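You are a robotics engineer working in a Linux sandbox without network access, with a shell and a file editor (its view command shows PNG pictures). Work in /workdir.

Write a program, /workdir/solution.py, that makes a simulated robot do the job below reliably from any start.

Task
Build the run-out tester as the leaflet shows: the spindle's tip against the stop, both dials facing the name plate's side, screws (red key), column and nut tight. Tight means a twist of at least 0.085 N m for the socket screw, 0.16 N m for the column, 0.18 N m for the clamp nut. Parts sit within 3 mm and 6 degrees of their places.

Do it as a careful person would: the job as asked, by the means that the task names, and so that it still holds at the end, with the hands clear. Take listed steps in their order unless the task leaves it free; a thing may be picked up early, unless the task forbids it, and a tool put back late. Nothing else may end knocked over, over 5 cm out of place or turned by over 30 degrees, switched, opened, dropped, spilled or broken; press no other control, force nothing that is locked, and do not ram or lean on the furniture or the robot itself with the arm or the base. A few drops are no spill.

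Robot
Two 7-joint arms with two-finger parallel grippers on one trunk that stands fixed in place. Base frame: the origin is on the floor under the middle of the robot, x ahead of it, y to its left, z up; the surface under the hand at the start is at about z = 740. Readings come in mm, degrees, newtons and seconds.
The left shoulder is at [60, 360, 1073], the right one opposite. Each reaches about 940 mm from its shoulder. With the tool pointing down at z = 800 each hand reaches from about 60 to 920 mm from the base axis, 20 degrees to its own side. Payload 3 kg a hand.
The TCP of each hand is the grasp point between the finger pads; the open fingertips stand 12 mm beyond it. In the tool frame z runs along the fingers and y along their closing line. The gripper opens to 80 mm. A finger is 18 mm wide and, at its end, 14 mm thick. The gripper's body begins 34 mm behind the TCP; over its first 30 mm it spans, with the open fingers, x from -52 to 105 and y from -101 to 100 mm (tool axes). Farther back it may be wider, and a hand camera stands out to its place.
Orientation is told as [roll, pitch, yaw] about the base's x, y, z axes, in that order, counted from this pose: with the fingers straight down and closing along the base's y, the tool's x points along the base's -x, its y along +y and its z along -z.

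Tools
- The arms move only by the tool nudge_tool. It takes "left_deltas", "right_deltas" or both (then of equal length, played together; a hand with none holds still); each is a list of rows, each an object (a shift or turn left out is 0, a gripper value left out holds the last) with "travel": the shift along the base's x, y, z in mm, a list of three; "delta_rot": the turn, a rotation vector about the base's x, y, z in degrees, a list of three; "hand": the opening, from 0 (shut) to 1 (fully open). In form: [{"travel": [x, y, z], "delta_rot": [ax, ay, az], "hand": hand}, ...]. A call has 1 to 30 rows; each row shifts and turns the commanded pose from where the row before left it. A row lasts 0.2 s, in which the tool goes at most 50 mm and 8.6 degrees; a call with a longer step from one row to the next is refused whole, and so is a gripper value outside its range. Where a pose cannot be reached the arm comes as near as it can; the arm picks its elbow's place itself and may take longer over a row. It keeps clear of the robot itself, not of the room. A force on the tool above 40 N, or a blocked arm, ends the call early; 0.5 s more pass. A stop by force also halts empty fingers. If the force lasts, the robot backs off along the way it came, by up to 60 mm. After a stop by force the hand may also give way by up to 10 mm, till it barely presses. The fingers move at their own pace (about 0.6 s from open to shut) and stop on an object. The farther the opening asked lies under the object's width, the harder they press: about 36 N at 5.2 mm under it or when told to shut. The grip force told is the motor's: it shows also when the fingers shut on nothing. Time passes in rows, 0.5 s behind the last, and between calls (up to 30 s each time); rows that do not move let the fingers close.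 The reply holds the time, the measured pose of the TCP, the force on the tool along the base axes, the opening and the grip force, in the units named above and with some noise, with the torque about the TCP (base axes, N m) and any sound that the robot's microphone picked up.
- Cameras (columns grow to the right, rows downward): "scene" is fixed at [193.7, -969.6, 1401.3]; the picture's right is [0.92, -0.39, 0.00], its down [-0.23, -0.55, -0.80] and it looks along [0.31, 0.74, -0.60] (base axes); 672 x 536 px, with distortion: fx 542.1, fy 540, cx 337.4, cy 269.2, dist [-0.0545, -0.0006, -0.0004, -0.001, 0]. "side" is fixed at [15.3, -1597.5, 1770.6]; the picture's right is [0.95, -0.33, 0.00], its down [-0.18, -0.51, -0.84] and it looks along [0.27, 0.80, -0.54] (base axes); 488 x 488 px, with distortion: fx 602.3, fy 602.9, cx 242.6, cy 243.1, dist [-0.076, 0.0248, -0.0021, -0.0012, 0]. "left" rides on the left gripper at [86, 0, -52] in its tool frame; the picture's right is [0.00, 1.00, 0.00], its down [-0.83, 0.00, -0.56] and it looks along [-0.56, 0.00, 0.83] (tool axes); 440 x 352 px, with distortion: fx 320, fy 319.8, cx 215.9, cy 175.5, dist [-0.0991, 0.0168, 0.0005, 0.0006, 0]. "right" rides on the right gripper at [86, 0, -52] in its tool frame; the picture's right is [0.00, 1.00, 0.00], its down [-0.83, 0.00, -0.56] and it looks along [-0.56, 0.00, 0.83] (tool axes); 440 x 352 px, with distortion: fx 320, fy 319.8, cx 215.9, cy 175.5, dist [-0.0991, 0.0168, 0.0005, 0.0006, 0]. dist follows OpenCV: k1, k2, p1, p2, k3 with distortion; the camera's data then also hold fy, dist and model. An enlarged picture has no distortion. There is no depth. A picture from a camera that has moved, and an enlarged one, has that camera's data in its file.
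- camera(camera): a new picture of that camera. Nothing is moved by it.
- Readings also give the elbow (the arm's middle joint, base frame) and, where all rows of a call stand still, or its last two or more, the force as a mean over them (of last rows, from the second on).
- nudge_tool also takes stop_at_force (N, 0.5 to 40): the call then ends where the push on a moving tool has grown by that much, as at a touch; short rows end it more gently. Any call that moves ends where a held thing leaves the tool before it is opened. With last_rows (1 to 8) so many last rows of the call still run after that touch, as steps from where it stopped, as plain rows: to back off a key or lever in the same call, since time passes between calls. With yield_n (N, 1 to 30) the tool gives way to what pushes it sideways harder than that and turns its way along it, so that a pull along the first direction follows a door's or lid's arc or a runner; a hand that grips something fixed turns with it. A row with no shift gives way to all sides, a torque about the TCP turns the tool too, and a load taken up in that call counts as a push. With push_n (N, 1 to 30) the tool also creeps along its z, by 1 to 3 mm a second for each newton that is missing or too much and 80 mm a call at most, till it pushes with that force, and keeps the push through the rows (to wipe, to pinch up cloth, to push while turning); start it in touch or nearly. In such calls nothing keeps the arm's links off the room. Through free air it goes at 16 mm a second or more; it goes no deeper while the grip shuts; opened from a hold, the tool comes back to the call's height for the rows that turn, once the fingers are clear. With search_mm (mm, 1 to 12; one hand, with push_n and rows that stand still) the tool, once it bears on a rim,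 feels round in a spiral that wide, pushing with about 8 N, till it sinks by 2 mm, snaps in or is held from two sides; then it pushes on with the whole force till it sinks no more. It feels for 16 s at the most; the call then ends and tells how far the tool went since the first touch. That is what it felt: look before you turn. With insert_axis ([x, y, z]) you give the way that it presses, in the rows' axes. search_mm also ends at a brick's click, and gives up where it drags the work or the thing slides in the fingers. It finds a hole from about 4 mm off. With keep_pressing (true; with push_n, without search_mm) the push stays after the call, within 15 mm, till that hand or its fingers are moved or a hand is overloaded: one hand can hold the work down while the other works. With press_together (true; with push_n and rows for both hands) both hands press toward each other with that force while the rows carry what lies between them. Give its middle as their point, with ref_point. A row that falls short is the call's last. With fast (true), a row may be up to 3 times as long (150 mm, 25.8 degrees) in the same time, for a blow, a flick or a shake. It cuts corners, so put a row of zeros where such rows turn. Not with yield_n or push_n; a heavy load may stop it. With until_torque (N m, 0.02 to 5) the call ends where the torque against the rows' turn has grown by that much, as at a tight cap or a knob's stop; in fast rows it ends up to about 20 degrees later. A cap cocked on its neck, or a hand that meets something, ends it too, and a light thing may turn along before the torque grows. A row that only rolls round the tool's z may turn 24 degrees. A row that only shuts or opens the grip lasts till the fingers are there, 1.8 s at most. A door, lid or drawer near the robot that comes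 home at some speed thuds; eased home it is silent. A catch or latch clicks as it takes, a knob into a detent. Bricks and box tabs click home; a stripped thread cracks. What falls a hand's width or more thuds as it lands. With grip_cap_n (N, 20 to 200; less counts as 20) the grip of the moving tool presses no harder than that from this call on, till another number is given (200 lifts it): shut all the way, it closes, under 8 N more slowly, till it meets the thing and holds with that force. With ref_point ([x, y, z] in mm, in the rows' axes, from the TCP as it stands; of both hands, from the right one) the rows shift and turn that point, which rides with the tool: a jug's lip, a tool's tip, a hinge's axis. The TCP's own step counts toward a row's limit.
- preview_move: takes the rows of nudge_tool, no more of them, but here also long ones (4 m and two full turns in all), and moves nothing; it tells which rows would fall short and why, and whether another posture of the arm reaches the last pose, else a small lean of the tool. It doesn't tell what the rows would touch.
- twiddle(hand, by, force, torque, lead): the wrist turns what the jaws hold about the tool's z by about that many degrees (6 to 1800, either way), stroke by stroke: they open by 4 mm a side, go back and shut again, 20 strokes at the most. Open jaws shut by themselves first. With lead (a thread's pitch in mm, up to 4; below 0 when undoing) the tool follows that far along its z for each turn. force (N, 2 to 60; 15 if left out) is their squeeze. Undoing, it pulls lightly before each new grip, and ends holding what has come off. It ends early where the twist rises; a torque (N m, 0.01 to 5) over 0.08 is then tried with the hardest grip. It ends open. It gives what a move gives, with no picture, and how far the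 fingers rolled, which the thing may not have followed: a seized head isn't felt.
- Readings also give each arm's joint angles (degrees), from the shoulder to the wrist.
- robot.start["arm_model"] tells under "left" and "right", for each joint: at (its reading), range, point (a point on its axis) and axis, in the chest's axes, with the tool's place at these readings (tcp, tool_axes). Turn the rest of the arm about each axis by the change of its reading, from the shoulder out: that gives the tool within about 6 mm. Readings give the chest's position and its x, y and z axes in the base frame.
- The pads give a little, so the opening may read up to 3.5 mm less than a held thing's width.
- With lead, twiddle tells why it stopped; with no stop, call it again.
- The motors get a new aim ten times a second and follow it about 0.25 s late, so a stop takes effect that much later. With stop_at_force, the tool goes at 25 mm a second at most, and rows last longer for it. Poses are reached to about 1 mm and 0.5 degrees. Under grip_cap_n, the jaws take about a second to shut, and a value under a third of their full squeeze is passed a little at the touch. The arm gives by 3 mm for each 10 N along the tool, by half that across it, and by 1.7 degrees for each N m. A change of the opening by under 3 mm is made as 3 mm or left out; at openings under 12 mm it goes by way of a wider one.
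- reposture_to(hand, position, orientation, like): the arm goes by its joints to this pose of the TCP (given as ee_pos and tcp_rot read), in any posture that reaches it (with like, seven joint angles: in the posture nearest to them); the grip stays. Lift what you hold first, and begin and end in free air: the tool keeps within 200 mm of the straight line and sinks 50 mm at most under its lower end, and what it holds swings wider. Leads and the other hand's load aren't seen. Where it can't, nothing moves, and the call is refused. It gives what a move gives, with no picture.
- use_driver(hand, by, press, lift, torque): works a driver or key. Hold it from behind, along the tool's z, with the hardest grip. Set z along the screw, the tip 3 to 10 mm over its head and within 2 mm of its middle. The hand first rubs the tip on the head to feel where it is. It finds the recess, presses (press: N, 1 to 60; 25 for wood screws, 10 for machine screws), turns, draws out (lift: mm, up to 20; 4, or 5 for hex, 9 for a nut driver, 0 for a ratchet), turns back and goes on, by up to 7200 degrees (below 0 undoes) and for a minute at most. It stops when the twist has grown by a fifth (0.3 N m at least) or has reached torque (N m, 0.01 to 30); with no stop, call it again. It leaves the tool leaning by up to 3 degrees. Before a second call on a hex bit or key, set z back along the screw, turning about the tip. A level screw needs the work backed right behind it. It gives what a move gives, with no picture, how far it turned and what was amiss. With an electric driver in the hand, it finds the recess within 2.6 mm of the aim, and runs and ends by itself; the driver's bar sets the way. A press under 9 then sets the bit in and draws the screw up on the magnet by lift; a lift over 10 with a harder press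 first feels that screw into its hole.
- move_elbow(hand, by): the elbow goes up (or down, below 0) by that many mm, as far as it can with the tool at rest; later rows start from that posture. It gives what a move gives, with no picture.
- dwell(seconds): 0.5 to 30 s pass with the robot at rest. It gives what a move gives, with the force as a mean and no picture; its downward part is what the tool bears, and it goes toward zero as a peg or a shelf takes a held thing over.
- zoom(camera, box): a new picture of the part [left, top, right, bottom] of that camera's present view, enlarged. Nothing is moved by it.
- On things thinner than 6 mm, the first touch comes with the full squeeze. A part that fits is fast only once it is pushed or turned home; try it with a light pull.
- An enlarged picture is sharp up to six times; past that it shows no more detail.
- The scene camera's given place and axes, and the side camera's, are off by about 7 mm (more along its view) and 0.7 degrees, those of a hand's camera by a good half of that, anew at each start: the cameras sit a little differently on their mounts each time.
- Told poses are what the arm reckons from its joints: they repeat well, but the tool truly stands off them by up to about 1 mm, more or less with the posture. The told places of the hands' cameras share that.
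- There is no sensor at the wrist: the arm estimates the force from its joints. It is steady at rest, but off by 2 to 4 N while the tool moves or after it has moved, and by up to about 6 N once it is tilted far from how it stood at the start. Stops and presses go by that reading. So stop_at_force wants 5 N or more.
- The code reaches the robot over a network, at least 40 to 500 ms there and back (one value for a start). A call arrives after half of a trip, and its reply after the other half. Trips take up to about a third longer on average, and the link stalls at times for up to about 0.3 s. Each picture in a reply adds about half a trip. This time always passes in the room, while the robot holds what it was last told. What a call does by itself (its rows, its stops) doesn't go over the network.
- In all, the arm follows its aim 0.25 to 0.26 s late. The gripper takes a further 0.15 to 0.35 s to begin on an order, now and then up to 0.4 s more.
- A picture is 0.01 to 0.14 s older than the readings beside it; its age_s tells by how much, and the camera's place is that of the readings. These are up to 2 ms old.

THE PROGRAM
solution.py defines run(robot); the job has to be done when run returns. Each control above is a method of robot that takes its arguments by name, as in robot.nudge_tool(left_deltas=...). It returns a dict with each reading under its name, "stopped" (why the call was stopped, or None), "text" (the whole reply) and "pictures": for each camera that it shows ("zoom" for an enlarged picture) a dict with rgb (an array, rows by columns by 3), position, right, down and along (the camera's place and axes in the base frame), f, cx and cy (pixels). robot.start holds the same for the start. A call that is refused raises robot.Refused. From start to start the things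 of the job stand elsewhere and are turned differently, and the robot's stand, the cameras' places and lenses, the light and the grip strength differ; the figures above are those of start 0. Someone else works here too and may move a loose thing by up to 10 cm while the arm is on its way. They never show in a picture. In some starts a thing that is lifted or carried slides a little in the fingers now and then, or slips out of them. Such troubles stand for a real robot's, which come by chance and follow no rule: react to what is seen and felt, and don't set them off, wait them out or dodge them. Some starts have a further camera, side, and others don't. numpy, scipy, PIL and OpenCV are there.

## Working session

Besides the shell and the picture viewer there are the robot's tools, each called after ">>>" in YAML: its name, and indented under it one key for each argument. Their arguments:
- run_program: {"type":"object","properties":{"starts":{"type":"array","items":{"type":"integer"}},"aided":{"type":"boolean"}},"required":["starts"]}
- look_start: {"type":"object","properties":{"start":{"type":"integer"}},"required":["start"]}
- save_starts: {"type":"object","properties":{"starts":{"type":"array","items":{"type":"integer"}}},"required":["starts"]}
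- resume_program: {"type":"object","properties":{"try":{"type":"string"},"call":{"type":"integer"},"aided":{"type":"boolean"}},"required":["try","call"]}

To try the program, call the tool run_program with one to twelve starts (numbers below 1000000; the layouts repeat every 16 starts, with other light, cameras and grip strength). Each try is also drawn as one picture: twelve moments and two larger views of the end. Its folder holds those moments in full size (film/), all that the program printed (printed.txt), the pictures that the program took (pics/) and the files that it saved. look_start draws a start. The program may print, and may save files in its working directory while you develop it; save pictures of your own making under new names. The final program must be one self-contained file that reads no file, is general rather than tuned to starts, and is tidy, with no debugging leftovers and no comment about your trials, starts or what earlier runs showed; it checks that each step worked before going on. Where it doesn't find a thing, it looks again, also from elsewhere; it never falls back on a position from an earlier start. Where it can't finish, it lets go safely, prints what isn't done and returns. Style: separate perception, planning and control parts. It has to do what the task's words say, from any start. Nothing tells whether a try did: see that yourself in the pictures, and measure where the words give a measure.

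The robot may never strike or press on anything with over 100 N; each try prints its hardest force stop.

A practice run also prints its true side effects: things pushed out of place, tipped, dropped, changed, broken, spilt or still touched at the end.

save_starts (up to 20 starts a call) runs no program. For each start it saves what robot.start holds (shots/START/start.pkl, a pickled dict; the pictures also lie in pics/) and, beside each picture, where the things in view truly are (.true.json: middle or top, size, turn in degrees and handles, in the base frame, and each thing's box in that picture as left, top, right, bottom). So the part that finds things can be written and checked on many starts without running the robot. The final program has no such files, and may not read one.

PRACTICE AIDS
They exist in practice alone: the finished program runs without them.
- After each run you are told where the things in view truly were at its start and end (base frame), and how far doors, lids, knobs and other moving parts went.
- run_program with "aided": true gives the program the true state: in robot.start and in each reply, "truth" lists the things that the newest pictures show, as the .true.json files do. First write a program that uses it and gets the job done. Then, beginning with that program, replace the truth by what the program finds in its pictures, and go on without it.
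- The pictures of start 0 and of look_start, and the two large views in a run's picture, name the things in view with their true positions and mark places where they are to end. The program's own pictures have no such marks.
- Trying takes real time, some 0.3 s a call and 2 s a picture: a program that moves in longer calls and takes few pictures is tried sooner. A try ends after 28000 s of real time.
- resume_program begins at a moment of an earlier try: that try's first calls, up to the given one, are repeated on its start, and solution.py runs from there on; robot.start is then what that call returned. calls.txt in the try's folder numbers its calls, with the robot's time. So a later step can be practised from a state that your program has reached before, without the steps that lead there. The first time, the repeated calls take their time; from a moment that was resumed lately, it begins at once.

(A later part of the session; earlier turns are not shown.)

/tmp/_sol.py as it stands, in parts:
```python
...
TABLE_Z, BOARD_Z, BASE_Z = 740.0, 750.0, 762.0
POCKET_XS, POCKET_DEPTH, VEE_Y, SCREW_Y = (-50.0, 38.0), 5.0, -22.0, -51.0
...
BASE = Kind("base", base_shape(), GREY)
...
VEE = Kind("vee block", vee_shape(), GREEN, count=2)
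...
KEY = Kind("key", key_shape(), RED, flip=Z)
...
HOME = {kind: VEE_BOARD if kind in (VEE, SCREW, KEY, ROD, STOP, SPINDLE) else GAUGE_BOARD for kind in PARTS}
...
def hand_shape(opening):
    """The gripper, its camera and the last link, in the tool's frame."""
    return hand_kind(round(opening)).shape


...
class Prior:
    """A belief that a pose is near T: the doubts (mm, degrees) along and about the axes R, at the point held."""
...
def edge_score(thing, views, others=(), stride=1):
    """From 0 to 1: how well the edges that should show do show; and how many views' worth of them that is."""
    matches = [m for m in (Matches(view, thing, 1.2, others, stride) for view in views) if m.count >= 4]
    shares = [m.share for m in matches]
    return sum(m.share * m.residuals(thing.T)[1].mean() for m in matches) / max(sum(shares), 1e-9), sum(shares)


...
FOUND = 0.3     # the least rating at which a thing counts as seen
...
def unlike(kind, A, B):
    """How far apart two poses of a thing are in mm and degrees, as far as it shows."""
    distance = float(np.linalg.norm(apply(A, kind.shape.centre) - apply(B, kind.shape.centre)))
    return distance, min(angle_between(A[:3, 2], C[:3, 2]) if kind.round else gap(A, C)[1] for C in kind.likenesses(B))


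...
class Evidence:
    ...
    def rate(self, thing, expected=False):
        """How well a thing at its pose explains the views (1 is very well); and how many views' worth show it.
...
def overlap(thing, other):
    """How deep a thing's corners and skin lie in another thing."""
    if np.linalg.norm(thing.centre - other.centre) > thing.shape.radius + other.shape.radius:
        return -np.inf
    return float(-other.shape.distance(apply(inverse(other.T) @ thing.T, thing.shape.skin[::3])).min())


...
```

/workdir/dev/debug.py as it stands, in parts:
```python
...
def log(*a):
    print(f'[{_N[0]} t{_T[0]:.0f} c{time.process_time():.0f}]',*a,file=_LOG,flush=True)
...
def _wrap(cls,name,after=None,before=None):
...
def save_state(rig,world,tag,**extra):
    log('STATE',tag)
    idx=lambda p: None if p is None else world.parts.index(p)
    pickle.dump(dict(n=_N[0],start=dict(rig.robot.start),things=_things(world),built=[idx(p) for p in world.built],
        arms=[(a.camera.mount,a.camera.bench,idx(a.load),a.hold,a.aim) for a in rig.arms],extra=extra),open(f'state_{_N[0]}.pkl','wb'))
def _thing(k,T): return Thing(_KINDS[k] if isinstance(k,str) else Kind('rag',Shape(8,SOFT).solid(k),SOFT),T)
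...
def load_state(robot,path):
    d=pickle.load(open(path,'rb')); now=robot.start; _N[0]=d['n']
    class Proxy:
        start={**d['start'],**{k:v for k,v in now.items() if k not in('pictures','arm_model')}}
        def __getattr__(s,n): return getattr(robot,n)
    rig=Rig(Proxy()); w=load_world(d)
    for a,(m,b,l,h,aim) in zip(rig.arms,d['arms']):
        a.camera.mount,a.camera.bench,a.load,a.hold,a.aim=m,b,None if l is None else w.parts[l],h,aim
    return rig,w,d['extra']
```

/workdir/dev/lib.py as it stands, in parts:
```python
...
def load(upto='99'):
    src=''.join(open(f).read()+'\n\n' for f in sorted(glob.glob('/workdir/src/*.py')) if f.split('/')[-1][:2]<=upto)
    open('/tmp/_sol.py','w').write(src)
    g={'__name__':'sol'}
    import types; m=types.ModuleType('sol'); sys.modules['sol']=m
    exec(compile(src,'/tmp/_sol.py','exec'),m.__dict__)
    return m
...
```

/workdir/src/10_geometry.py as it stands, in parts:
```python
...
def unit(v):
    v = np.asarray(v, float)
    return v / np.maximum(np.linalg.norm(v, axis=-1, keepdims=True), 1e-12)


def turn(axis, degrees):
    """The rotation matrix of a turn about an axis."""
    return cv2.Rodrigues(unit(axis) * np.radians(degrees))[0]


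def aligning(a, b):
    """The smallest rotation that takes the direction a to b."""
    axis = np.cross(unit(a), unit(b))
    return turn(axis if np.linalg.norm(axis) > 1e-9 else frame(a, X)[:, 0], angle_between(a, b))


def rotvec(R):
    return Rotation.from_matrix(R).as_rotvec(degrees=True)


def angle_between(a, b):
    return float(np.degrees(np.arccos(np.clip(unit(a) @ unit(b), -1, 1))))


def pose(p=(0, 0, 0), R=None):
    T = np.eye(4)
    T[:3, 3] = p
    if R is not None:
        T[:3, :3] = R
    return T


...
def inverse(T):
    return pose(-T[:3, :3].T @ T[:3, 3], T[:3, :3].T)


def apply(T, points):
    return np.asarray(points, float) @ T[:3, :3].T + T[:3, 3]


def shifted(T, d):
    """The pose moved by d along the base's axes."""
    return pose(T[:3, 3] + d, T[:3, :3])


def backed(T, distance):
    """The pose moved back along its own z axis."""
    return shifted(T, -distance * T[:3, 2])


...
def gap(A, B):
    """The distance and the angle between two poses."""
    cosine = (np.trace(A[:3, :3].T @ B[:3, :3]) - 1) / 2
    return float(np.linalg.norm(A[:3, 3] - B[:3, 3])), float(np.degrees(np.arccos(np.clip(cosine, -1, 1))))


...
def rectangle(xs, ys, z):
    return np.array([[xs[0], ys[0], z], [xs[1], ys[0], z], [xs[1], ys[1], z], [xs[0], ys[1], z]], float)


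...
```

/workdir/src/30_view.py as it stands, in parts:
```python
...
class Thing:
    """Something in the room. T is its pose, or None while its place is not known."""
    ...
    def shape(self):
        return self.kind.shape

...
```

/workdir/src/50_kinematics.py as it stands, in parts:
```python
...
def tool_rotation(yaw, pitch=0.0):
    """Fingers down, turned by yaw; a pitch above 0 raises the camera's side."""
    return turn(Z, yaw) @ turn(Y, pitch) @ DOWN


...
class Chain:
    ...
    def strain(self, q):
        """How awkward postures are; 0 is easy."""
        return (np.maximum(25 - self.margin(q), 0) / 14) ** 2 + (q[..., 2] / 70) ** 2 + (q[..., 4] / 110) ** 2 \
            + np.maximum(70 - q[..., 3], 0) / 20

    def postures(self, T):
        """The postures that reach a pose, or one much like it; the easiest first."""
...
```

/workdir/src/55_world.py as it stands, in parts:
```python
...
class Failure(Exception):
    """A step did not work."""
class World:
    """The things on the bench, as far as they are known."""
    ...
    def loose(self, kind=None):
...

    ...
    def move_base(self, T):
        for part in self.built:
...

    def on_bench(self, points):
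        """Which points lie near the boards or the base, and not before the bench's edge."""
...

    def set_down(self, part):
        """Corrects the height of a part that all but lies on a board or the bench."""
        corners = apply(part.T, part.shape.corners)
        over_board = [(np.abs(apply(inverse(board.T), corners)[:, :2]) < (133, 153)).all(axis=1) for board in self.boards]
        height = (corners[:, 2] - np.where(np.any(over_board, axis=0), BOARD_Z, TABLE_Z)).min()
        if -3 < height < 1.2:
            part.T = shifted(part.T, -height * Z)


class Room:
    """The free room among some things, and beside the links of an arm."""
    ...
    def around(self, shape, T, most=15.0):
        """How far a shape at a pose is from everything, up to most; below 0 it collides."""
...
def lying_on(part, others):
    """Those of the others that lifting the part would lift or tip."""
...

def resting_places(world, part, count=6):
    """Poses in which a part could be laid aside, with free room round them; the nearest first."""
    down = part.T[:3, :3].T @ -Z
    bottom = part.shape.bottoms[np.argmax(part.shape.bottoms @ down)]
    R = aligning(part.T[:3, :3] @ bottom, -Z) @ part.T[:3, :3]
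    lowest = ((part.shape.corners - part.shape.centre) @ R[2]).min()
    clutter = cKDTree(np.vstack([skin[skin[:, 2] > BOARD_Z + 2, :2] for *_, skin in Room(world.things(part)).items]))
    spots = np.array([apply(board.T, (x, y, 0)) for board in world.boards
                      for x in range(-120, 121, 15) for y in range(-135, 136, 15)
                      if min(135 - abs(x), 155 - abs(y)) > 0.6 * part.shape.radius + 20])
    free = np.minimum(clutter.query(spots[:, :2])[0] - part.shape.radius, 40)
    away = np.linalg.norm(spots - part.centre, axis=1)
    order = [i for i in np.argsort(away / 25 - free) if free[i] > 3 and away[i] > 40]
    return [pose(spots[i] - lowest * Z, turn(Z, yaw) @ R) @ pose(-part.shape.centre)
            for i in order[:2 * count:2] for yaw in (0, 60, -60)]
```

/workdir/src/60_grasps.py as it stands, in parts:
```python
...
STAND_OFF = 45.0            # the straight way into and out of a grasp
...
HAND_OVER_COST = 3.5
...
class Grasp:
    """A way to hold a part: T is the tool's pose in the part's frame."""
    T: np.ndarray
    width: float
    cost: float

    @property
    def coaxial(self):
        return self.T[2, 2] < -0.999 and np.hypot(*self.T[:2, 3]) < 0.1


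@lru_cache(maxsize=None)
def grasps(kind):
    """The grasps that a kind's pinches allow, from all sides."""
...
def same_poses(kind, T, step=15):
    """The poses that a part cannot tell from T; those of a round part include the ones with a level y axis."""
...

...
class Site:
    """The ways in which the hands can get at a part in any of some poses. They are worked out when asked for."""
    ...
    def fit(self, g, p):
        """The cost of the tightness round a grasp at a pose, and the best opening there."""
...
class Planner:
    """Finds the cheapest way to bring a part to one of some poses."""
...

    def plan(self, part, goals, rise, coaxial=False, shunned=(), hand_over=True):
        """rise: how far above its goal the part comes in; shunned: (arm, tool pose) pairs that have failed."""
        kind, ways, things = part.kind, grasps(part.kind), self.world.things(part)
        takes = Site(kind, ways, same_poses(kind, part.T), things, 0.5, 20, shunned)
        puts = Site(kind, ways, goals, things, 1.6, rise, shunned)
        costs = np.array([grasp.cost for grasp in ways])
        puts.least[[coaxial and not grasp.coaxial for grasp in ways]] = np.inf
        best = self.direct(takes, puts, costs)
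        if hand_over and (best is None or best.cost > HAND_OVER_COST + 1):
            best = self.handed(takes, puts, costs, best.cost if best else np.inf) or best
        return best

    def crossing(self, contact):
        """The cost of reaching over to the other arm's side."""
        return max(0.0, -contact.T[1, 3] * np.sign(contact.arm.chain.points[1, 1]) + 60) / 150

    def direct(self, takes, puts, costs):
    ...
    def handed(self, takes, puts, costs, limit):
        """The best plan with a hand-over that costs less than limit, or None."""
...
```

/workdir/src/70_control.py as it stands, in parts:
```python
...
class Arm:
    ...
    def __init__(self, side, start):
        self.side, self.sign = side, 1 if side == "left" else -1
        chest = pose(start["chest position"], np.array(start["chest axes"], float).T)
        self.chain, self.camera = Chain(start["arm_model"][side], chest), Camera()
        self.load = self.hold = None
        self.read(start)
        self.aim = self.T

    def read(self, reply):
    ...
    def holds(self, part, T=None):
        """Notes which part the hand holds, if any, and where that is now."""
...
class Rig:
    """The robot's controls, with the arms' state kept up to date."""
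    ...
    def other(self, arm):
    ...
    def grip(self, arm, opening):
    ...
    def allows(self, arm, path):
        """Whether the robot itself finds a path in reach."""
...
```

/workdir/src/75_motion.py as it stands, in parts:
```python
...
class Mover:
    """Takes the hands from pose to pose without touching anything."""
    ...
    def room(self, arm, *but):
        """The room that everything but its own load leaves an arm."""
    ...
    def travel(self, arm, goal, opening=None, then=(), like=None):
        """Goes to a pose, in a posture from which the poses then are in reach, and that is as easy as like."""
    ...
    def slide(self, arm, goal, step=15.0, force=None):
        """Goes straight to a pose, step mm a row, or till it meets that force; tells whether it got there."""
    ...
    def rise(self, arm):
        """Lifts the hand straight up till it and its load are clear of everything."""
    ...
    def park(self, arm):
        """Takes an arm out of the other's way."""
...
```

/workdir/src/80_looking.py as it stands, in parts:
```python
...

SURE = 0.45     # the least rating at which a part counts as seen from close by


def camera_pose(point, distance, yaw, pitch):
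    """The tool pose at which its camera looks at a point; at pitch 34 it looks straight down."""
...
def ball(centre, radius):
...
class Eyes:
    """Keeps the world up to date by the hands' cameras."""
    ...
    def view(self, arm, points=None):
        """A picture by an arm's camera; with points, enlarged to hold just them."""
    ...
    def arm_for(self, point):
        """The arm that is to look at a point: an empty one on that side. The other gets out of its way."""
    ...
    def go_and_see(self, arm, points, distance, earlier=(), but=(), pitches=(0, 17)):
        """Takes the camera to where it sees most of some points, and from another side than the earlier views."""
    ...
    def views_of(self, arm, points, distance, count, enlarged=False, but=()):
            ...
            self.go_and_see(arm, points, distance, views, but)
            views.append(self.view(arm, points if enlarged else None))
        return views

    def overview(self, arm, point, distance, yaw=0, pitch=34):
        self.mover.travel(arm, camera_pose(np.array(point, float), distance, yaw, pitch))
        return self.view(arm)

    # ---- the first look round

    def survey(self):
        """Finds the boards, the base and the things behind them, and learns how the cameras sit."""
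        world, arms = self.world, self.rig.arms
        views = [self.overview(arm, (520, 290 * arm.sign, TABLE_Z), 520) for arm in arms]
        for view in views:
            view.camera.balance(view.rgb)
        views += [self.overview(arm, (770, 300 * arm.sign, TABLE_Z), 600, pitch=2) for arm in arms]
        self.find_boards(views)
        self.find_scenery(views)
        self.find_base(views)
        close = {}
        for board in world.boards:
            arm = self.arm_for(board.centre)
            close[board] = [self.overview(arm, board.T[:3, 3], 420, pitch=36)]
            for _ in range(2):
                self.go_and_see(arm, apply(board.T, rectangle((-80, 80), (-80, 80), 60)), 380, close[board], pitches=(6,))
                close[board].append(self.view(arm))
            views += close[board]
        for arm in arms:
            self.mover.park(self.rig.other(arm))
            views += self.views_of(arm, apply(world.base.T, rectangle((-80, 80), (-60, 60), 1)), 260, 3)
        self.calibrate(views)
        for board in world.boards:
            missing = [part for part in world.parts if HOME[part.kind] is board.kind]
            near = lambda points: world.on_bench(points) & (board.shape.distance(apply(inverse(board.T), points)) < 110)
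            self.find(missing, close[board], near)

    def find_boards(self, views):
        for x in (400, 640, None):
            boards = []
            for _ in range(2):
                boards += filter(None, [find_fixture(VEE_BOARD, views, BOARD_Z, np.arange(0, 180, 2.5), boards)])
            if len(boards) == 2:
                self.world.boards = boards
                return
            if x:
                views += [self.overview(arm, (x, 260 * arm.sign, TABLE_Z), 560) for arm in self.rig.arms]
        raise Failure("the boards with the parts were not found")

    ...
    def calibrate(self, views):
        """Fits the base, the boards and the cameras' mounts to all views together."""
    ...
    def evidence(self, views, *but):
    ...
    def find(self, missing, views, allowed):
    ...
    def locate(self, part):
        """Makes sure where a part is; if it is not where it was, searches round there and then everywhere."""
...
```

```bash
cd /workdir && python - <<'E'
p='src/80_looking.py'; s=open(p).read()
old=s[s.index('    def overview(self'):s.index('    # ---- the first look round')]
new='''    def overview(self, arm, point, distance, pitch=34):
        """A wide picture of a point, as nearly from above, or at that pitch, as the arm's reach allows."""
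        goals = [camera_pose(np.array(point, float), distance, 0, pitch - less) for less in (0, 10, 20, 30)]
        easy = [T for T in goals if any(arm.chain.strain(arm.chain.postures(T)[:1]) < 1)]
        self.mover.travel(arm, (easy + goals[-1:])[0])
        return self.view(arm)

'''
s=s.replace(old,new)
old=s[s.index('        close = {}\n'):s.index('    def find_boards')]
new='''        close = []
        for board in world.boards:
            arm = self.arm_for(board.centre)
            close.append([self.overview(arm, board.T[:3, 3], 420)])
            for _ in range(2):
                self.go_and_see(arm, apply(board.T, rectangle((-80, 80), (-80, 80), 60)), 380, close[-1], pitches=(6,))
                close[-1].append(self.view(arm))
        for arm in arms[::1 if arm is arms[0] else -1]:
            self.mover.park(self.rig.other(arm))
            views += self.views_of(arm, apply(world.base.T, rectangle((-80, 80), (-60, 60), 1)), 260, 3)
        self.calibrate(views + close[0] + close[1])
        for board in world.boards:
            missing = [part for part in world.parts if HOME[part.kind] is board.kind]
            near = lambda points: world.on_bench(points) & (board.shape.distance(apply(inverse(board.T), points)) < 110)
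            self.find(missing, min(close, key=lambda three: np.linalg.norm(three[0].eye - board.centre)), near)

'''
s=s.replace(old,new)
s+='''
    def sight(self, arm, part):
        """Fits a part to one more look, from where the hand is about to take it."""
        views = [self.view(arm, ball(part.centre, part.shape.radius + 10))]
        seen, others = Thing(part.kind, part.T), self.world.things(part)
        fit([seen], views, (4, 2.5, 1.5, 0.8), others, [Prior(part.T, (0.8,) * 3, (1.2,) * 3)])
        distance, angle = unlike(part.kind, seen.T, part.T)
        score, share = self.evidence(views, part).rate(seen, True)
        if share > 0.25 and (distance > 4 or angle > 8 or score < FOUND - 0.1):
            raise Failure(f"the {part.kind.name} is not where it was")
        part.T, part.score = (seen.T if share > 0.25 else part.T), score

    # ---- parts in the hand, and where they go

    def in_hand(self, arm, views):
        """Fits the part that a hand holds; it may have slid or turned between the pads."""
        part, others, axes = arm.load, self.world.things(arm.load), arm.T[:3, :3]

        def attempt(dx, dz, angle, doubt):
            thing = Thing(part.kind, arm.T @ pose((dx, 0, dz), turn(Y, angle)) @ arm.hold)
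            prior = Prior(thing.T, (0.8 * doubt, 0.4, 0.6 * doubt), (0.7, 1.5 * doubt, 0.7), axes, arm.T[:3, 3])
            fit([thing], views, (3, 2, 1.2, 0.7), others, [prior])
            return edge_score(thing, views, others)[0] - 0.01 * np.hypot(dx, dz) - 0.003 * abs(angle) - 0.02 * doubt, thing.T

        rated = [attempt(0, 0, 0, 1), attempt(0, 0, 0, 3)]
        if max(score for score, _ in rated) < HELD:
            rated += [attempt(*start, 3) for start in itertools.product((0, -5, 5), (0, 5), (0, -8, 8, -18, 18))]
        part.score, T = max(rated, key=lambda entry: entry[0])
        arm.holds(part, T)

    def base_in(self, views):
        """Fits the base to some views; tells whether it is still about where it was."""
        world = self.world
        base, others = Thing(BASE, world.base.T), world.things(world.base)
        fit([base], views, (4, 2.5, 1.5, 0.8), others, [Prior(base.T, (1.5, 1.5, 0.5), (0.15, 0.15, 0.6))])
        base.score = world.base.score = edge_score(base, views, others)[0]
        if base.score > 0.2:
            world.move_base(base.T)
        return base.score > 0.2

    def offset(self, things, views, point):
        """How far some built-in things stand off their places, near a point."""
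        seen = [Thing(thing.kind, thing.T) for thing in things]
        fit(seen, views, (2, 1.2, 0.7), self.world.things(*things) + seen,
            [Prior(thing.T, (0.6, 0.6, 0.2), (0.4,) * 3) for thing in things])
        shifts = [apply(new.T @ inverse(old.T), point) - point for new, old in zip(seen, things)]
        return np.mean(shifts, axis=0) if shifts else np.zeros(3)
'''
s=s.replace('''SURE = 0.45     # the least rating at which a part counts as seen from close by
''','''SURE = 0.45     # the least rating at which a part counts as seen from close by
HELD = 0.4      # the least edge score at which a part is taken to be in the hand as expected
''')
open(p,'w').write(s)

p='src/55_world.py'; s=open(p).read()
s=s.replace('''        """Corrects the height of a part that all but lies on a board or the bench."""
''','''        """Corrects the lean and the height of a part that all but rests on a board or the bench."""
        down, bottoms = -part.T[2, :3], part.shape.bottoms
        if part.kind.round:
            bottoms = np.column_stack([np.outer(np.hypot(*bottoms.T[:2]), unit(down[:2] + 1e-9)), bottoms[:, 2]])
        bottom = part.T[:3, :3] @ bottoms[np.argmax(bottoms @ down)]
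        if angle_between(bottom, -Z) < 3.5:
            part.T = pose(part.centre, aligning(bottom, -Z) @ part.T[:3, :3]) @ pose(-part.shape.centre)
''')
old=s[s.index('def resting_places'):]
new='''def resting_places(world, part, count=6):
    """Poses in which a part could be laid aside, with free room round them; the nearest first."""
    bottoms = part.shape.bottoms @ part.T[:3, :3].T
    bottom = bottoms[np.argmin(bottoms[:, 2])]
    R = aligning(bottom, -Z) @ part.T[:3, :3]
    lowest = ((part.shape.corners - part.shape.centre) @ R[2]).min()
    clutter = cKDTree(np.vstack([skin[skin[:, 2] > BOARD_Z + 2, :2] for *_, skin in Room(world.things(part)).items]))
    spots = np.array([apply(board.T, (x, y, 0)) for board in world.boards
                      for x in range(-120, 121, 15) for y in range(-135, 136, 15)
                      if min(135 - abs(x), 155 - abs(y)) > 0.6 * part.shape.radius + 15])
    free = np.minimum(clutter.query(spots[:, :2])[0] - part.shape.radius, 45)
    away = np.linalg.norm(spots - part.centre, axis=1)
    order = [i for i in np.argsort(away / 25 - free) if free[i] > 3 and away[i] > 40]
    return [pose(spots[i] - lowest * Z, turn(Z, yaw) @ R) @ pose(-part.shape.centre)
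            for i in order[:2 * count:2] for yaw in (0, 60, -60)]
'''
s=s.replace(old,new)
open(p,'w').write(s)

p='src/10_geometry.py'; s=open(p).read()
open(p,'w').write(s)

p='src/60_grasps.py'; s=open(p).read()
s=s.replace('''@lru_cache(maxsize=None)
def way_is_free''','''def rough_grasps(part):
    """Grasps from above at any angle, in which the part turns as the jaws shut: good enough to drag it out."""
    found, skin = [], apply(part.T, part.shape.skin)
    offsets = np.arange(-part.shape.radius - 3, part.shape.radius + 4, 2.5 if part.shape.radius < 15 else 6)
    for yaw, pitch, offset in itertools.product(range(0, 360, 15), (0, 20, -20), offsets):
        R = tool_rotation(yaw, pitch)
        T = pose(part.centre + offset * unit(R[:, 0] * (1, 1, 0)), R)
        T[2, 3] += skin[:, 2].min() + 0.5 - apply(T, hand_shape(10).corners)[:, 2].min()
        between = apply(inverse(T), skin)
        between = between[np.abs(between[:, 0]) < 9.5]
        if len(between) and np.ptp(between[:, 0]) > 6 and np.ptp(between[:, 1]) < 62:
            T = T @ pose(Y * (between[:, 1].min() + between[:, 1].max()) / 2)
            found.append(Grasp(inverse(part.T) @ T, np.ceil(np.ptp(between[:, 1])),
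                               1 + abs(offset) / part.shape.radius + np.ptp(between[:, 1]) / part.shape.radius, True))
    return found


@lru_cache(maxsize=None)
def way_is_free''')
s=s.replace('''    width: float
    cost: float

    @property
    def coaxial''','''    width: float
    cost: float
    rough: bool = False

    @property
    def coaxial''')
old=s[s.index('    def plan(self, part, goals'):s.index('    def crossing')]
new='''    def plan(self, part, goals, rise, coaxial=False, shunned=()):
        """rise: how far above its goal the part comes in; shunned: (arm, tool pose) pairs that have failed."""
        kind, ways, things = part.kind, grasps(part.kind), self.world.things(part)
        takes = Site(kind, ways, same_poses(kind, part.T), things, 0.5, 20, shunned)
        puts = Site(kind, ways, goals, things, 1.6, rise, shunned)
        costs = np.array([grasp.cost for grasp in ways])
        puts.least[[coaxial and not grasp.coaxial for grasp in ways]] = np.inf
        best = self.direct(takes, puts, costs)
        if best is None or best.cost > HAND_OVER_COST + 1:
            best = self.handed(takes, puts, costs, best.cost if best else np.inf) or best
        return best

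    def aside(self, part, shunned=()):
        """A plan to lay a part down in the open, or None."""
        kind, things, places = part.kind, self.world.things(part), resting_places(self.world, part)
        for ways, poses in ((grasps(kind), same_poses(kind, part.T)), (rough_grasps(part), [part.T])):
            ways = [Grasp(inverse(part.T) @ P @ grasp.T, grasp.width, grasp.cost, grasp.rough)
                    for P in poses for grasp in ways if (P @ grasp.T)[2, 2] < -0.7]
            if ways and places:
                plan = self.direct(Site(kind, ways, [part.T], things, 0.5, 20, shunned),
                                   Site(kind, ways, places, things, 0.5, 20), np.array([grasp.cost for grasp in ways]))
                if plan:
                    return plan
        return None

    def put(self, arm, goals, rise):
        """The best contact at one of some poses for the part that an arm holds, or None."""
        part = arm.load
        return Site(part.kind, [Grasp(inverse(arm.hold), arm.pinch, 0, True)], goals, self.world.things(part), 1.6, rise).best(0, arm)

'''
s=s.replace(old,new)
s=s.replace('''    return hand_shape(grasp.width + 2).distance(skin).min() > 0.3 and \\''','''    return (grasp.rough or hand_shape(grasp.width + 2).distance(skin).min() > 0.3) and \\''')
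open(p,'w').write(s)

p='src/70_control.py'; s=open(p).read()
s=s.replace("        self.load = self.hold = None\n","        self.load = self.hold = self.pinch = None\n")
open(p,'w').write(s)
E
cat > src/85_handling.py <<'E'
# ======================================================================================
# Control: taking parts, passing them from hand to hand, and laying them down
# ======================================================================================

AWKWARD = 9.0       # a plan that costs more is worth laying the part in the open first


class Handler:
    def __init__(self, rig, world, mover, eyes):
        self.rig, self.world, self.mover, self.eyes = rig, world, mover, eyes
        self.planner = Planner(world, rig.arms)
        self.shunned = []

    def fetch(self, part, goals, rise, coaxial=False):
        """Gets a part into a hand that can put it at one of the goals, and returns that hand's contact there."""
        moved = []
        while len(moved) < 5:
            self.eyes.locate(part)
            others = [other for other in self.world.loose() if other.T is not None and other not in moved + [part]]
            on_top = lying_on(part, [other for other in others if other.kind is not KEY])
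            if on_top:
                moved.append(on_top[0])
                self.eyes.locate(on_top[0])
                self.lay_aside(on_top[0])
                continue
            plan = self.planner.plan(part, goals, rise, coaxial, self.shunned)
            if plan is None or (plan.cost > AWKWARD and part not in moved):
                neighbours = sorted((other for other in others if other.kind is not KEY),
                                    key=lambda other: -overlap(other, part))[:2]
                nuisance = next((each for each in ([part] + neighbours * (plan is None)) if moved.count(each) < 2
                                 and self.lay_aside(each)), None)
                if nuisance:
                    moved.append(nuisance)
                    continue
            if plan is None:
                break
            self.pick(part, plan.take)
            if plan.give:
                self.hand_over(part, plan)
            return plan.put
        raise Failure(f"no grasp of the {part.kind.name} was found")

    def lay_aside(self, part):
        """Moves a part into the open; tells whether there was a way to."""
        plan = self.planner.aside(part, self.shunned)
        if plan:
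            self.pick(part, plan.take)
            self.lay_down(plan.put)
        return plan is not None

    def pick(self, part, contact):
        arm = contact.arm
        self.mover.park(self.rig.other(arm))
        self.mover.travel(arm, backed(contact.T, STAND_OFF), contact.opening, [contact.T], contact.posture)
        before = part.T
        self.eyes.sight(arm, part)
        self.world.set_down(part)
        self.close_in(part, contact, shifted(contact.T, (part.T @ inverse(before) @ contact.T - contact.T)[:3, 3]))
        self.mover.rise(arm)
        self.check_hold(arm)

    def close_in(self, part, contact, T):
        """Goes straight in to the tool pose T and shuts the jaws on the part."""
        arm, width = contact.arm, contact.grasp.width
        self.mover.slide(arm, backed(T, 22))
        self.mover.slide(arm, shifted(T, (arm.aim[:3, 3] - arm.T[:3, 3]) * (1, 1, 0)), 4.0, 10.0)
        if gap(arm.T, T)[0] < 3:
            self.rig.grip(arm, 0)
            if (2 if contact.grasp.rough else width - 3.8) < arm.width < width + 2.5:
                missed = apply(inverse(arm.T), T[:3, 3]) * (1, 0, 1)
                arm.pinch = width
                return arm.holds(part, arm.T @ pose(missed) @ inverse(contact.grasp.T))
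            self.rig.grip(arm, contact.opening)
        self.shunned.append((arm, contact.T))
        self.mover.slide(arm, backed(arm.aim, STAND_OFF))
        raise Failure(f"the {part.kind.name} was missed")

    def check_hold(self, arm):
        if arm.width < min(arm.pinch - 4.5, 0.5 * arm.pinch) or arm.width < 1.5:
            raise Failure(f"the {arm.load.kind.name} has slipped out")

    def hand_over(self, part, plan):
        giver, taker = plan.give.arm, plan.receive.arm
        self.mover.travel(giver, plan.give.T, like=plan.give.posture)
        self.check_hold(giver)
        self.eyes.in_hand(giver, [self.eyes.view(giver, ball(part.centre, part.shape.radius + 6))])
        target = lambda: part.T @ inverse(plan.give.part_pose) @ plan.receive.T
        if self.mover.room(taker, part).around(hand_shape(plan.receive.opening), target(), 2) < 0.5:
            raise Failure(f"the {part.kind.name} has slid in the fingers")
        self.mover.travel(taker, backed(target(), STAND_OFF), plan.receive.opening, [target()], plan.receive.posture)
        self.eyes.sight(taker, part)
        giver.holds(part, part.T)
        self.close_in(part, plan.receive, target())
        self.let_go(giver, plan.give.opening)
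        self.check_hold(taker)
        self.mover.park(giver)

    def let_go(self, arm, opening):
        self.rig.grip(arm, opening)
        arm.holds(None)
        self.mover.slide(arm, backed(arm.aim, 15), 5.0)
        self.mover.slide(arm, backed(arm.aim, STAND_OFF - 15))

    def lay_down(self, contact):
        arm = contact.arm
        self.mover.travel(arm, shifted(contact.T, 30 * Z), then=[contact.T], like=contact.posture)
        self.mover.slide(arm, shifted(contact.T, 12 * Z))
        self.mover.slide(arm, shifted(contact.T, -0.5 * Z), 2.0, 6.0)
        self.let_go(arm, contact.opening)
E
cat > dev/x_vee.py <<'E'
def run(robot):
    rig,world=Rig(robot),World(); mover=Mover(rig,world); eyes=Eyes(rig,world,mover); h=Handler(rig,world,mover,eyes)
    try:
        eyes.survey(); save_state(rig,world,'surveyed')
        for part in sorted(world.parts,key=lambda p:HOME[p.kind].name):
            try: eyes.locate(part)
            except Failure as f: log('FAIL',f)
        save_state(rig,world,'located')
        part=world.loose(VEE)[0]
        c=h.fetch(part,[world.base.T@pose((POCKET_XS[0],VEE_Y,-5))],15); arm=c.arm
        mover.travel(arm,shifted(c.T,17*Z),then=[c.T],like=c.posture)
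        views=[eyes.view(arm),eyes.view(arm,np.vstack([ball(part.centre,38),ball(part.centre-17*Z,38)]))]
        b0=world.base.T; h0=arm.hold; eyes.base_in(views); eyes.in_hand(arm,views)
        log('base',world.base.score,(world.base.T-b0)[:3,3].round(2),gap(b0,world.base.T),'hold',part.score,(arm.hold-h0)[:3,3].round(2),rotvec(arm.hold[:3,:3]@h0[:3,:3].T).round(2))
        save_state(rig,world,'hover',side=arm.side)
    except Exception: log(traceback.format_exc())
    log('end MB',resource.getrusage(0).ru_maxrss//1000)
E
cat >> dev/debug.py <<'E'
def _c(c): return f"{c.arm.side[0]} w{c.grasp.width:.0f} o{c.opening:.0f} lean{angle_between(c.T[:3,2],-Z):.0f} c{c.cost:.1f} G{c.grasp.T[:3,3].round().tolist()}"
def _pl(pl): return 'None' if pl is None else f'{pl.cost:.1f} {_c(pl.take)} | {_c(pl.put)}'+(f' | HO lean{angle_between(pl.give.T[:3,2],-Z):.0f} {pl.give.T[:3,3].round()}' if pl.give else '')
_wrap(Planner,'plan',lambda s,r,part,*a,**k: log('plan',part.kind.name,_pl(r)))
_wrap(Planner,'aside',lambda s,r,part,*a,**k: log('aside',part.kind.name,_pl(r)))
_B={}
_wrap(Eyes,'sight',lambda s,r,arm,part: log('sight',f'{part.score:.2f}',arm.T[:3,:3].T.dot(part.centre-apply(_B['T'],part.shape.centre)).round(1),np.round(unlike(part.kind,part.T,_B['T'])[1],1)),lambda s,arm,part:_B.update(T=part.T))
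_wrap(Eyes,'in_hand',lambda s,r,arm,v: log('in_hand',f'{arm.load.score:.2f}',apply(arm.hold@inverse(_B['h']),0*Z).round(1),rotvec(arm.hold[:3,:3]@_B['h'][:3,:3].T).round(1)),lambda s,arm,v:_B.update(h=arm.hold))
_wrap(Eyes,'base_in',lambda s,r,v: log('base_in',f'{s.world.base.score:.2f}',(s.world.base.T-_B['b'])[:3,3].round(1),rotvec(s.world.base.T[:3,:3]@_B['b'][:3,:3].T).round(2)),lambda s,v:_B.update(b=s.world.base.T))
_wrap(Eyes,'offset',lambda s,r,th,v,p: th and log('offset',r.round(2)))
_wrap(Handler,'close_in',lambda s,r,part,c,T: log('gripped w',c.arm.width,'missed',apply(inverse(c.arm.T),T[:3,3]).round(1),'F',c.arm.force.round(1)))
E
sed -i "s/arms=\[(a.camera.mount,a.camera.bench,idx(a.load),a.hold,a.aim)/arms=[(a.camera.mount,a.camera.bench,idx(a.load),a.hold,a.aim,a.pinch)/; s/for a,(m,b,l,h,aim) in zip(rig.arms,d\['arms'\]):/for a,(m,b,l,h,aim,a.pinch) in zip(rig.arms,d['arms']):/" dev/debug.py
python dev/build.py dev/debug.py dev/x_vee.py; (sleep 240; free -m > /tmp/free.txt; ps aux --sort=-rss | head -8 >> /tmp/free.txt) > /dev/null 2>&1 &
```

```text
2374 lines
```

>>> run_program:
  starts: [32,34,39,45]

```text
start 32: the program ran to its end; ended at 449 s after 325 calls; force stops 0; side effects: vee block is still touched; picture: runs/010_start32/film.png
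truly, at the start (base frame, mm): tester base middle [395.0, -119.0, 751.0], turned 90.0 degrees; vee block middle [475.0, 267.0, 767.0], turned -101.0 degrees; vee block middle [272.0, 173.0, 767.0], turned 28.0 degrees; end stop middle [441.0, 128.0, 782.0], turned -95.0 degrees; guide rod middle [436.0, 68.0, 800.0], turned -95.0 degrees; test spindle middle [528.0, 146.0, 770.0], turned 172.0 degrees; height sleeve middle [442.0, -300.0, 775.0], turned 127.0 degrees; gauge arm middle [325.0, -364.0, 766.0], turned -179.0 degrees; thrust washer middle [258.0, -363.0, 752.0], turned 160.0 degrees; dial indicator middle [480.0, -353.0, 759.0], turned 11.0 degrees; dial indicator middle [413.0, -548.0, 759.0], turned -137.0 degrees; socket screw middle [375.0, 236.0, 754.0], turned 131.0 degrees; socket screw middle [382.0, 200.0, 754.0], turned 50.0 degrees; column middle [363.0, -467.0, 762.0], turned 143.0 degrees; clamp nut middle [296.0, -497.0, 760.0], turned 92.0 degrees; red tee key middle [322.0, 78.0, 806.0], turned -95.0 degrees
truly, at the end (base frame, mm): tester base middle [395.0, -119.0, 751.0], turned 90.0 degrees; vee block middle [429.0, -167.0, 789.0], turned 90.0 degrees; vee block middle [271.0, 154.0, 767.0], turned 25.0 degrees; end stop middle [437.0, 101.0, 782.0], turned -98.0 degrees; guide rod middle [430.0, 41.0, 800.0], turned -95.0 degrees; test spindle middle [525.0, 112.0, 770.0], turned 172.0 degrees; height sleeve middle [442.0, -300.0, 775.0], turned 127.0 degrees; gauge arm middle [325.0, -364.0, 766.0], turned -179.0 degrees; thrust washer middle [258.0, -363.0, 752.0], turned 160.0 degrees; dial indicator middle [480.0, -353.0, 759.0], turned 11.0 degrees; dial indicator middle [413.0, -548.0, 759.0], turned -137.0 degrees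; column middle [363.0, -467.0, 762.0], turned 143.0 degrees; clamp nut middle [296.0, -497.0, 760.0], turned 92.0 degrees; red tee key middle [315.0, 57.0, 806.0], turned -98.0 degrees; gauge board middle [418.0, -417.0, 768.0], turned -89.0 degrees; vee board middle [416.0, 129.0, 770.0], turned -98.0 degrees

start 34: the program ran to its end; ended at 326 s after 195 calls; force stops 0; side effects: vee block is still touched; picture: runs/010_start34/film.png
truly, at the start (base frame, mm): tester base middle [450.0, 22.0, 751.0], turned 127.0 degrees; vee block middle [593.0, 346.0, 747.0], turned 23.0 degrees; vee block middle [380.0, 380.0, 767.0], turned -25.0 degrees; end stop middle [430.0, 291.0, 782.0], turned -91.0 degrees; guide rod middle [429.0, 231.0, 800.0], turned -91.0 degrees; test spindle middle [515.0, 315.0, 770.0], turned 38.0 degrees; height sleeve middle [566.0, -176.0, 775.0], turned -130.0 degrees; gauge arm middle [322.0, -213.0, 766.0], turned 180.0 degrees; thrust washer middle [257.0, -133.0, 751.0], turned 114.0 degrees; dial indicator middle [595.0, -347.0, 758.0], turned 178.0 degrees; dial indicator middle [436.0, -400.0, 761.0], turned 46.0 degrees; socket screw middle [443.0, 431.0, 754.0], turned 105.0 degrees; socket screw middle [474.0, 384.0, 754.0], turned 72.0 degrees; column middle [487.0, -414.0, 756.0], turned -145.0 degrees; clamp nut middle [289.0, -316.0, 760.0], turned -51.0 degrees; run-out tester leaflet middle [796.0, -282.0, 873.0], turned -90.0 degrees
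truly, at the end (base frame, mm): tester base middle [450.0, 22.0, 751.0], turned 127.0 degrees; vee block middle [507.0, 2.0, 791.0], turned 127.0 degrees; vee block middle [380.0, 380.0, 767.0], turned -25.0 degrees; end stop middle [430.0, 291.0, 782.0], turned -91.0 degrees; guide rod middle [429.0, 231.0, 800.0], turned -91.0 degrees; test spindle middle [515.0, 315.0, 770.0], turned 38.0 degrees; height sleeve middle [566.0, -176.0, 775.0], turned -130.0 degrees; gauge arm middle [322.0, -213.0, 766.0], turned 180.0 degrees; thrust washer middle [257.0, -133.0, 751.0], turned 114.0 degrees; dial indicator middle [595.0, -347.0, 758.0], turned 178.0 degrees; dial indicator middle [436.0, -400.0, 761.0], turned 46.0 degrees; socket screw middle [443.0, 431.0, 754.0], turned 105.0 degrees; socket screw middle [474.0, 384.0, 754.0], turned 72.0 degrees; column middle [487.0, -414.0, 756.0], turned -145.0 degrees; clamp nut middle [289.0, -316.0, 760.0], turned -51.0 degrees; navy work t-shirt middle [692.0, 103.0, 783.0], its own corners (two of the hem, then the upper outer ends) [[598.0, 94.0, 743.0], [702.0, 121.0, 742.0], [612.0, -27.0, 752.0], [623.0, 162.0, 741.0]], the middle of its top edge [802.0, 70.0, 745.0], 12% lying open

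start 39: the program ran to its end; ended at 248 s after 177 calls; force stops 0; side effects: vee block is still touched; picture: runs/010_start39/film.png
truly, at the start (base frame, mm): tester base middle [579.0, 47.0, 751.0], turned -95.0 degrees; vee block middle [465.0, 305.0, 767.0], turned 2.0 degrees; vee block middle [530.0, 408.0, 767.0], turned -58.0 degrees; end stop middle [639.0, 333.0, 782.0], turned -93.0 degrees; guide rod middle [636.0, 273.0, 800.0], turned -93.0 degrees; test spindle middle [725.0, 354.0, 770.0], turned 43.0 degrees; height sleeve middle [456.0, -370.0, 775.0], turned -82.0 degrees; gauge arm middle [524.0, -193.0, 766.0], turned 178.0 degrees; thrust washer middle [657.0, -258.0, 754.0], turned 22.0 degrees; dial indicator middle [500.0, -321.0, 759.0], turned 31.0 degrees; dial indicator middle [532.0, -370.0, 759.0], turned -39.0 degrees; socket screw middle [653.0, 485.0, 754.0], turned 127.0 degrees; socket screw middle [588.0, 428.0, 754.0], turned -165.0 degrees; column middle [688.0, -348.0, 761.0], turned 155.0 degrees; clamp nut middle [591.0, -334.0, 760.0], turned 111.0 degrees; red tee key middle [521.0, 279.0, 806.0], turned -93.0 degrees
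truly, at the end (base frame, mm): tester base middle [579.0, 47.0, 751.0], turned -95.0 degrees; vee block middle [465.0, 305.0, 767.0], turned 2.0 degrees; vee block middle [548.0, 100.0, 791.0], turned -95.0 degrees; end stop middle [639.0, 333.0, 782.0], turned -93.0 degrees; guide rod middle [636.0, 273.0, 800.0], turned -93.0 degrees; test spindle middle [725.0, 354.0, 770.0], turned 44.0 degrees; height sleeve middle [456.0, -370.0, 775.0], turned -82.0 degrees; gauge arm middle [524.0, -193.0, 766.0], turned 178.0 degrees; thrust washer middle [657.0, -258.0, 754.0], turned 22.0 degrees; dial indicator middle [500.0, -321.0, 759.0], turned 31.0 degrees; dial indicator middle [532.0, -370.0, 759.0], turned -39.0 degrees; column middle [688.0, -348.0, 761.0], turned 155.0 degrees; clamp nut middle [591.0, -334.0, 760.0], turned 111.0 degrees; red tee key middle [521.0, 279.0, 806.0], turned -93.0 degrees; vee board middle [616.0, 360.0, 770.0], turned -93.0 degrees; navy work t-shirt middle [892.0, 153.0, 784.0], its own corners (two of the hem, then the upper outer ends) [[798.0, 144.0, 743.0], [902.0, 171.0, 742.0], [811.0, 24.0, 752.0], [823.0, 212.0, 741.0]], the middle of its top edge [1002.0, 120.0, 745.0], 12% lying open

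start 45: the program ran to its end; ended at 344 s after 230 calls; force stops 0; side effects: vee block is still touched; picture: runs/010_start45/film.png
truly, at the start (base frame, mm): tester base middle [457.0, 20.0, 751.0], turned -14.0 degrees; vee block middle [479.0, 357.0, 767.0], turned 167.0 degrees; vee block middle [387.0, 460.0, 767.0], turned -147.0 degrees; end stop middle [435.0, 297.0, 782.0], turned -95.0 degrees; guide rod middle [429.0, 238.0, 800.0], turned -95.0 degrees; test spindle middle [522.0, 314.0, 770.0], turned 33.0 degrees; height sleeve middle [471.0, -198.0, 775.0], turned -26.0 degrees; gauge arm middle [340.0, -206.0, 766.0], turned 176.0 degrees; thrust washer middle [445.0, -422.0, 744.0], turned 79.0 degrees; dial indicator middle [621.0, -309.0, 749.0], turned 171.0 degrees; dial indicator middle [475.0, -352.0, 759.0], turned 17.0 degrees; socket screw middle [467.0, 409.0, 754.0], turned 179.0 degrees; column middle [530.0, -481.0, 751.0], turned 93.0 degrees; clamp nut middle [330.0, -376.0, 760.0], turned -23.0 degrees; navy work t-shirt middle [692.0, 103.0, 784.0], its own corners (two of the hem, then the upper outer ends) [[598.0, 94.0, 743.0], [702.0, 121.0, 742.0], [611.0, -26.0, 752.0], [623.0, 162.0, 741.0]], the middle of its top edge [802.0, 70.0, 745.0], 12% lying open; gauge board middle [428.0, -266.0, 768.0], turned -94.0 degrees
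truly, at the end (base frame, mm): tester base middle [457.0, 20.0, 751.0], turned -14.0 degrees; vee block middle [479.0, 357.0, 787.0], turned 166.0 degrees; vee block middle [387.0, 460.0, 767.0], turned -147.0 degrees; end stop middle [435.0, 297.0, 782.0], turned -95.0 degrees; guide rod middle [429.0, 238.0, 800.0], turned -95.0 degrees; test spindle middle [522.0, 314.0, 770.0], turned 32.0 degrees; height sleeve middle [471.0, -198.0, 775.0], turned -26.0 degrees; gauge arm middle [340.0, -206.0, 766.0], turned 176.0 degrees; thrust washer middle [445.0, -422.0, 744.0], turned 79.0 degrees; dial indicator middle [621.0, -309.0, 749.0], turned 171.0 degrees; dial indicator middle [475.0, -352.0, 759.0], turned 17.0 degrees; socket screw middle [517.0, 457.0, 744.0], turned -83.0 degrees; socket screw middle [467.0, 409.0, 754.0], turned 179.0 degrees; column middle [530.0, -481.0, 751.0], turned 93.0 degrees; clamp nut middle [330.0, -376.0, 760.0], turned -23.0 degrees; vee board middle [413.0, 325.0, 770.0], turned -95.0 degrees
```

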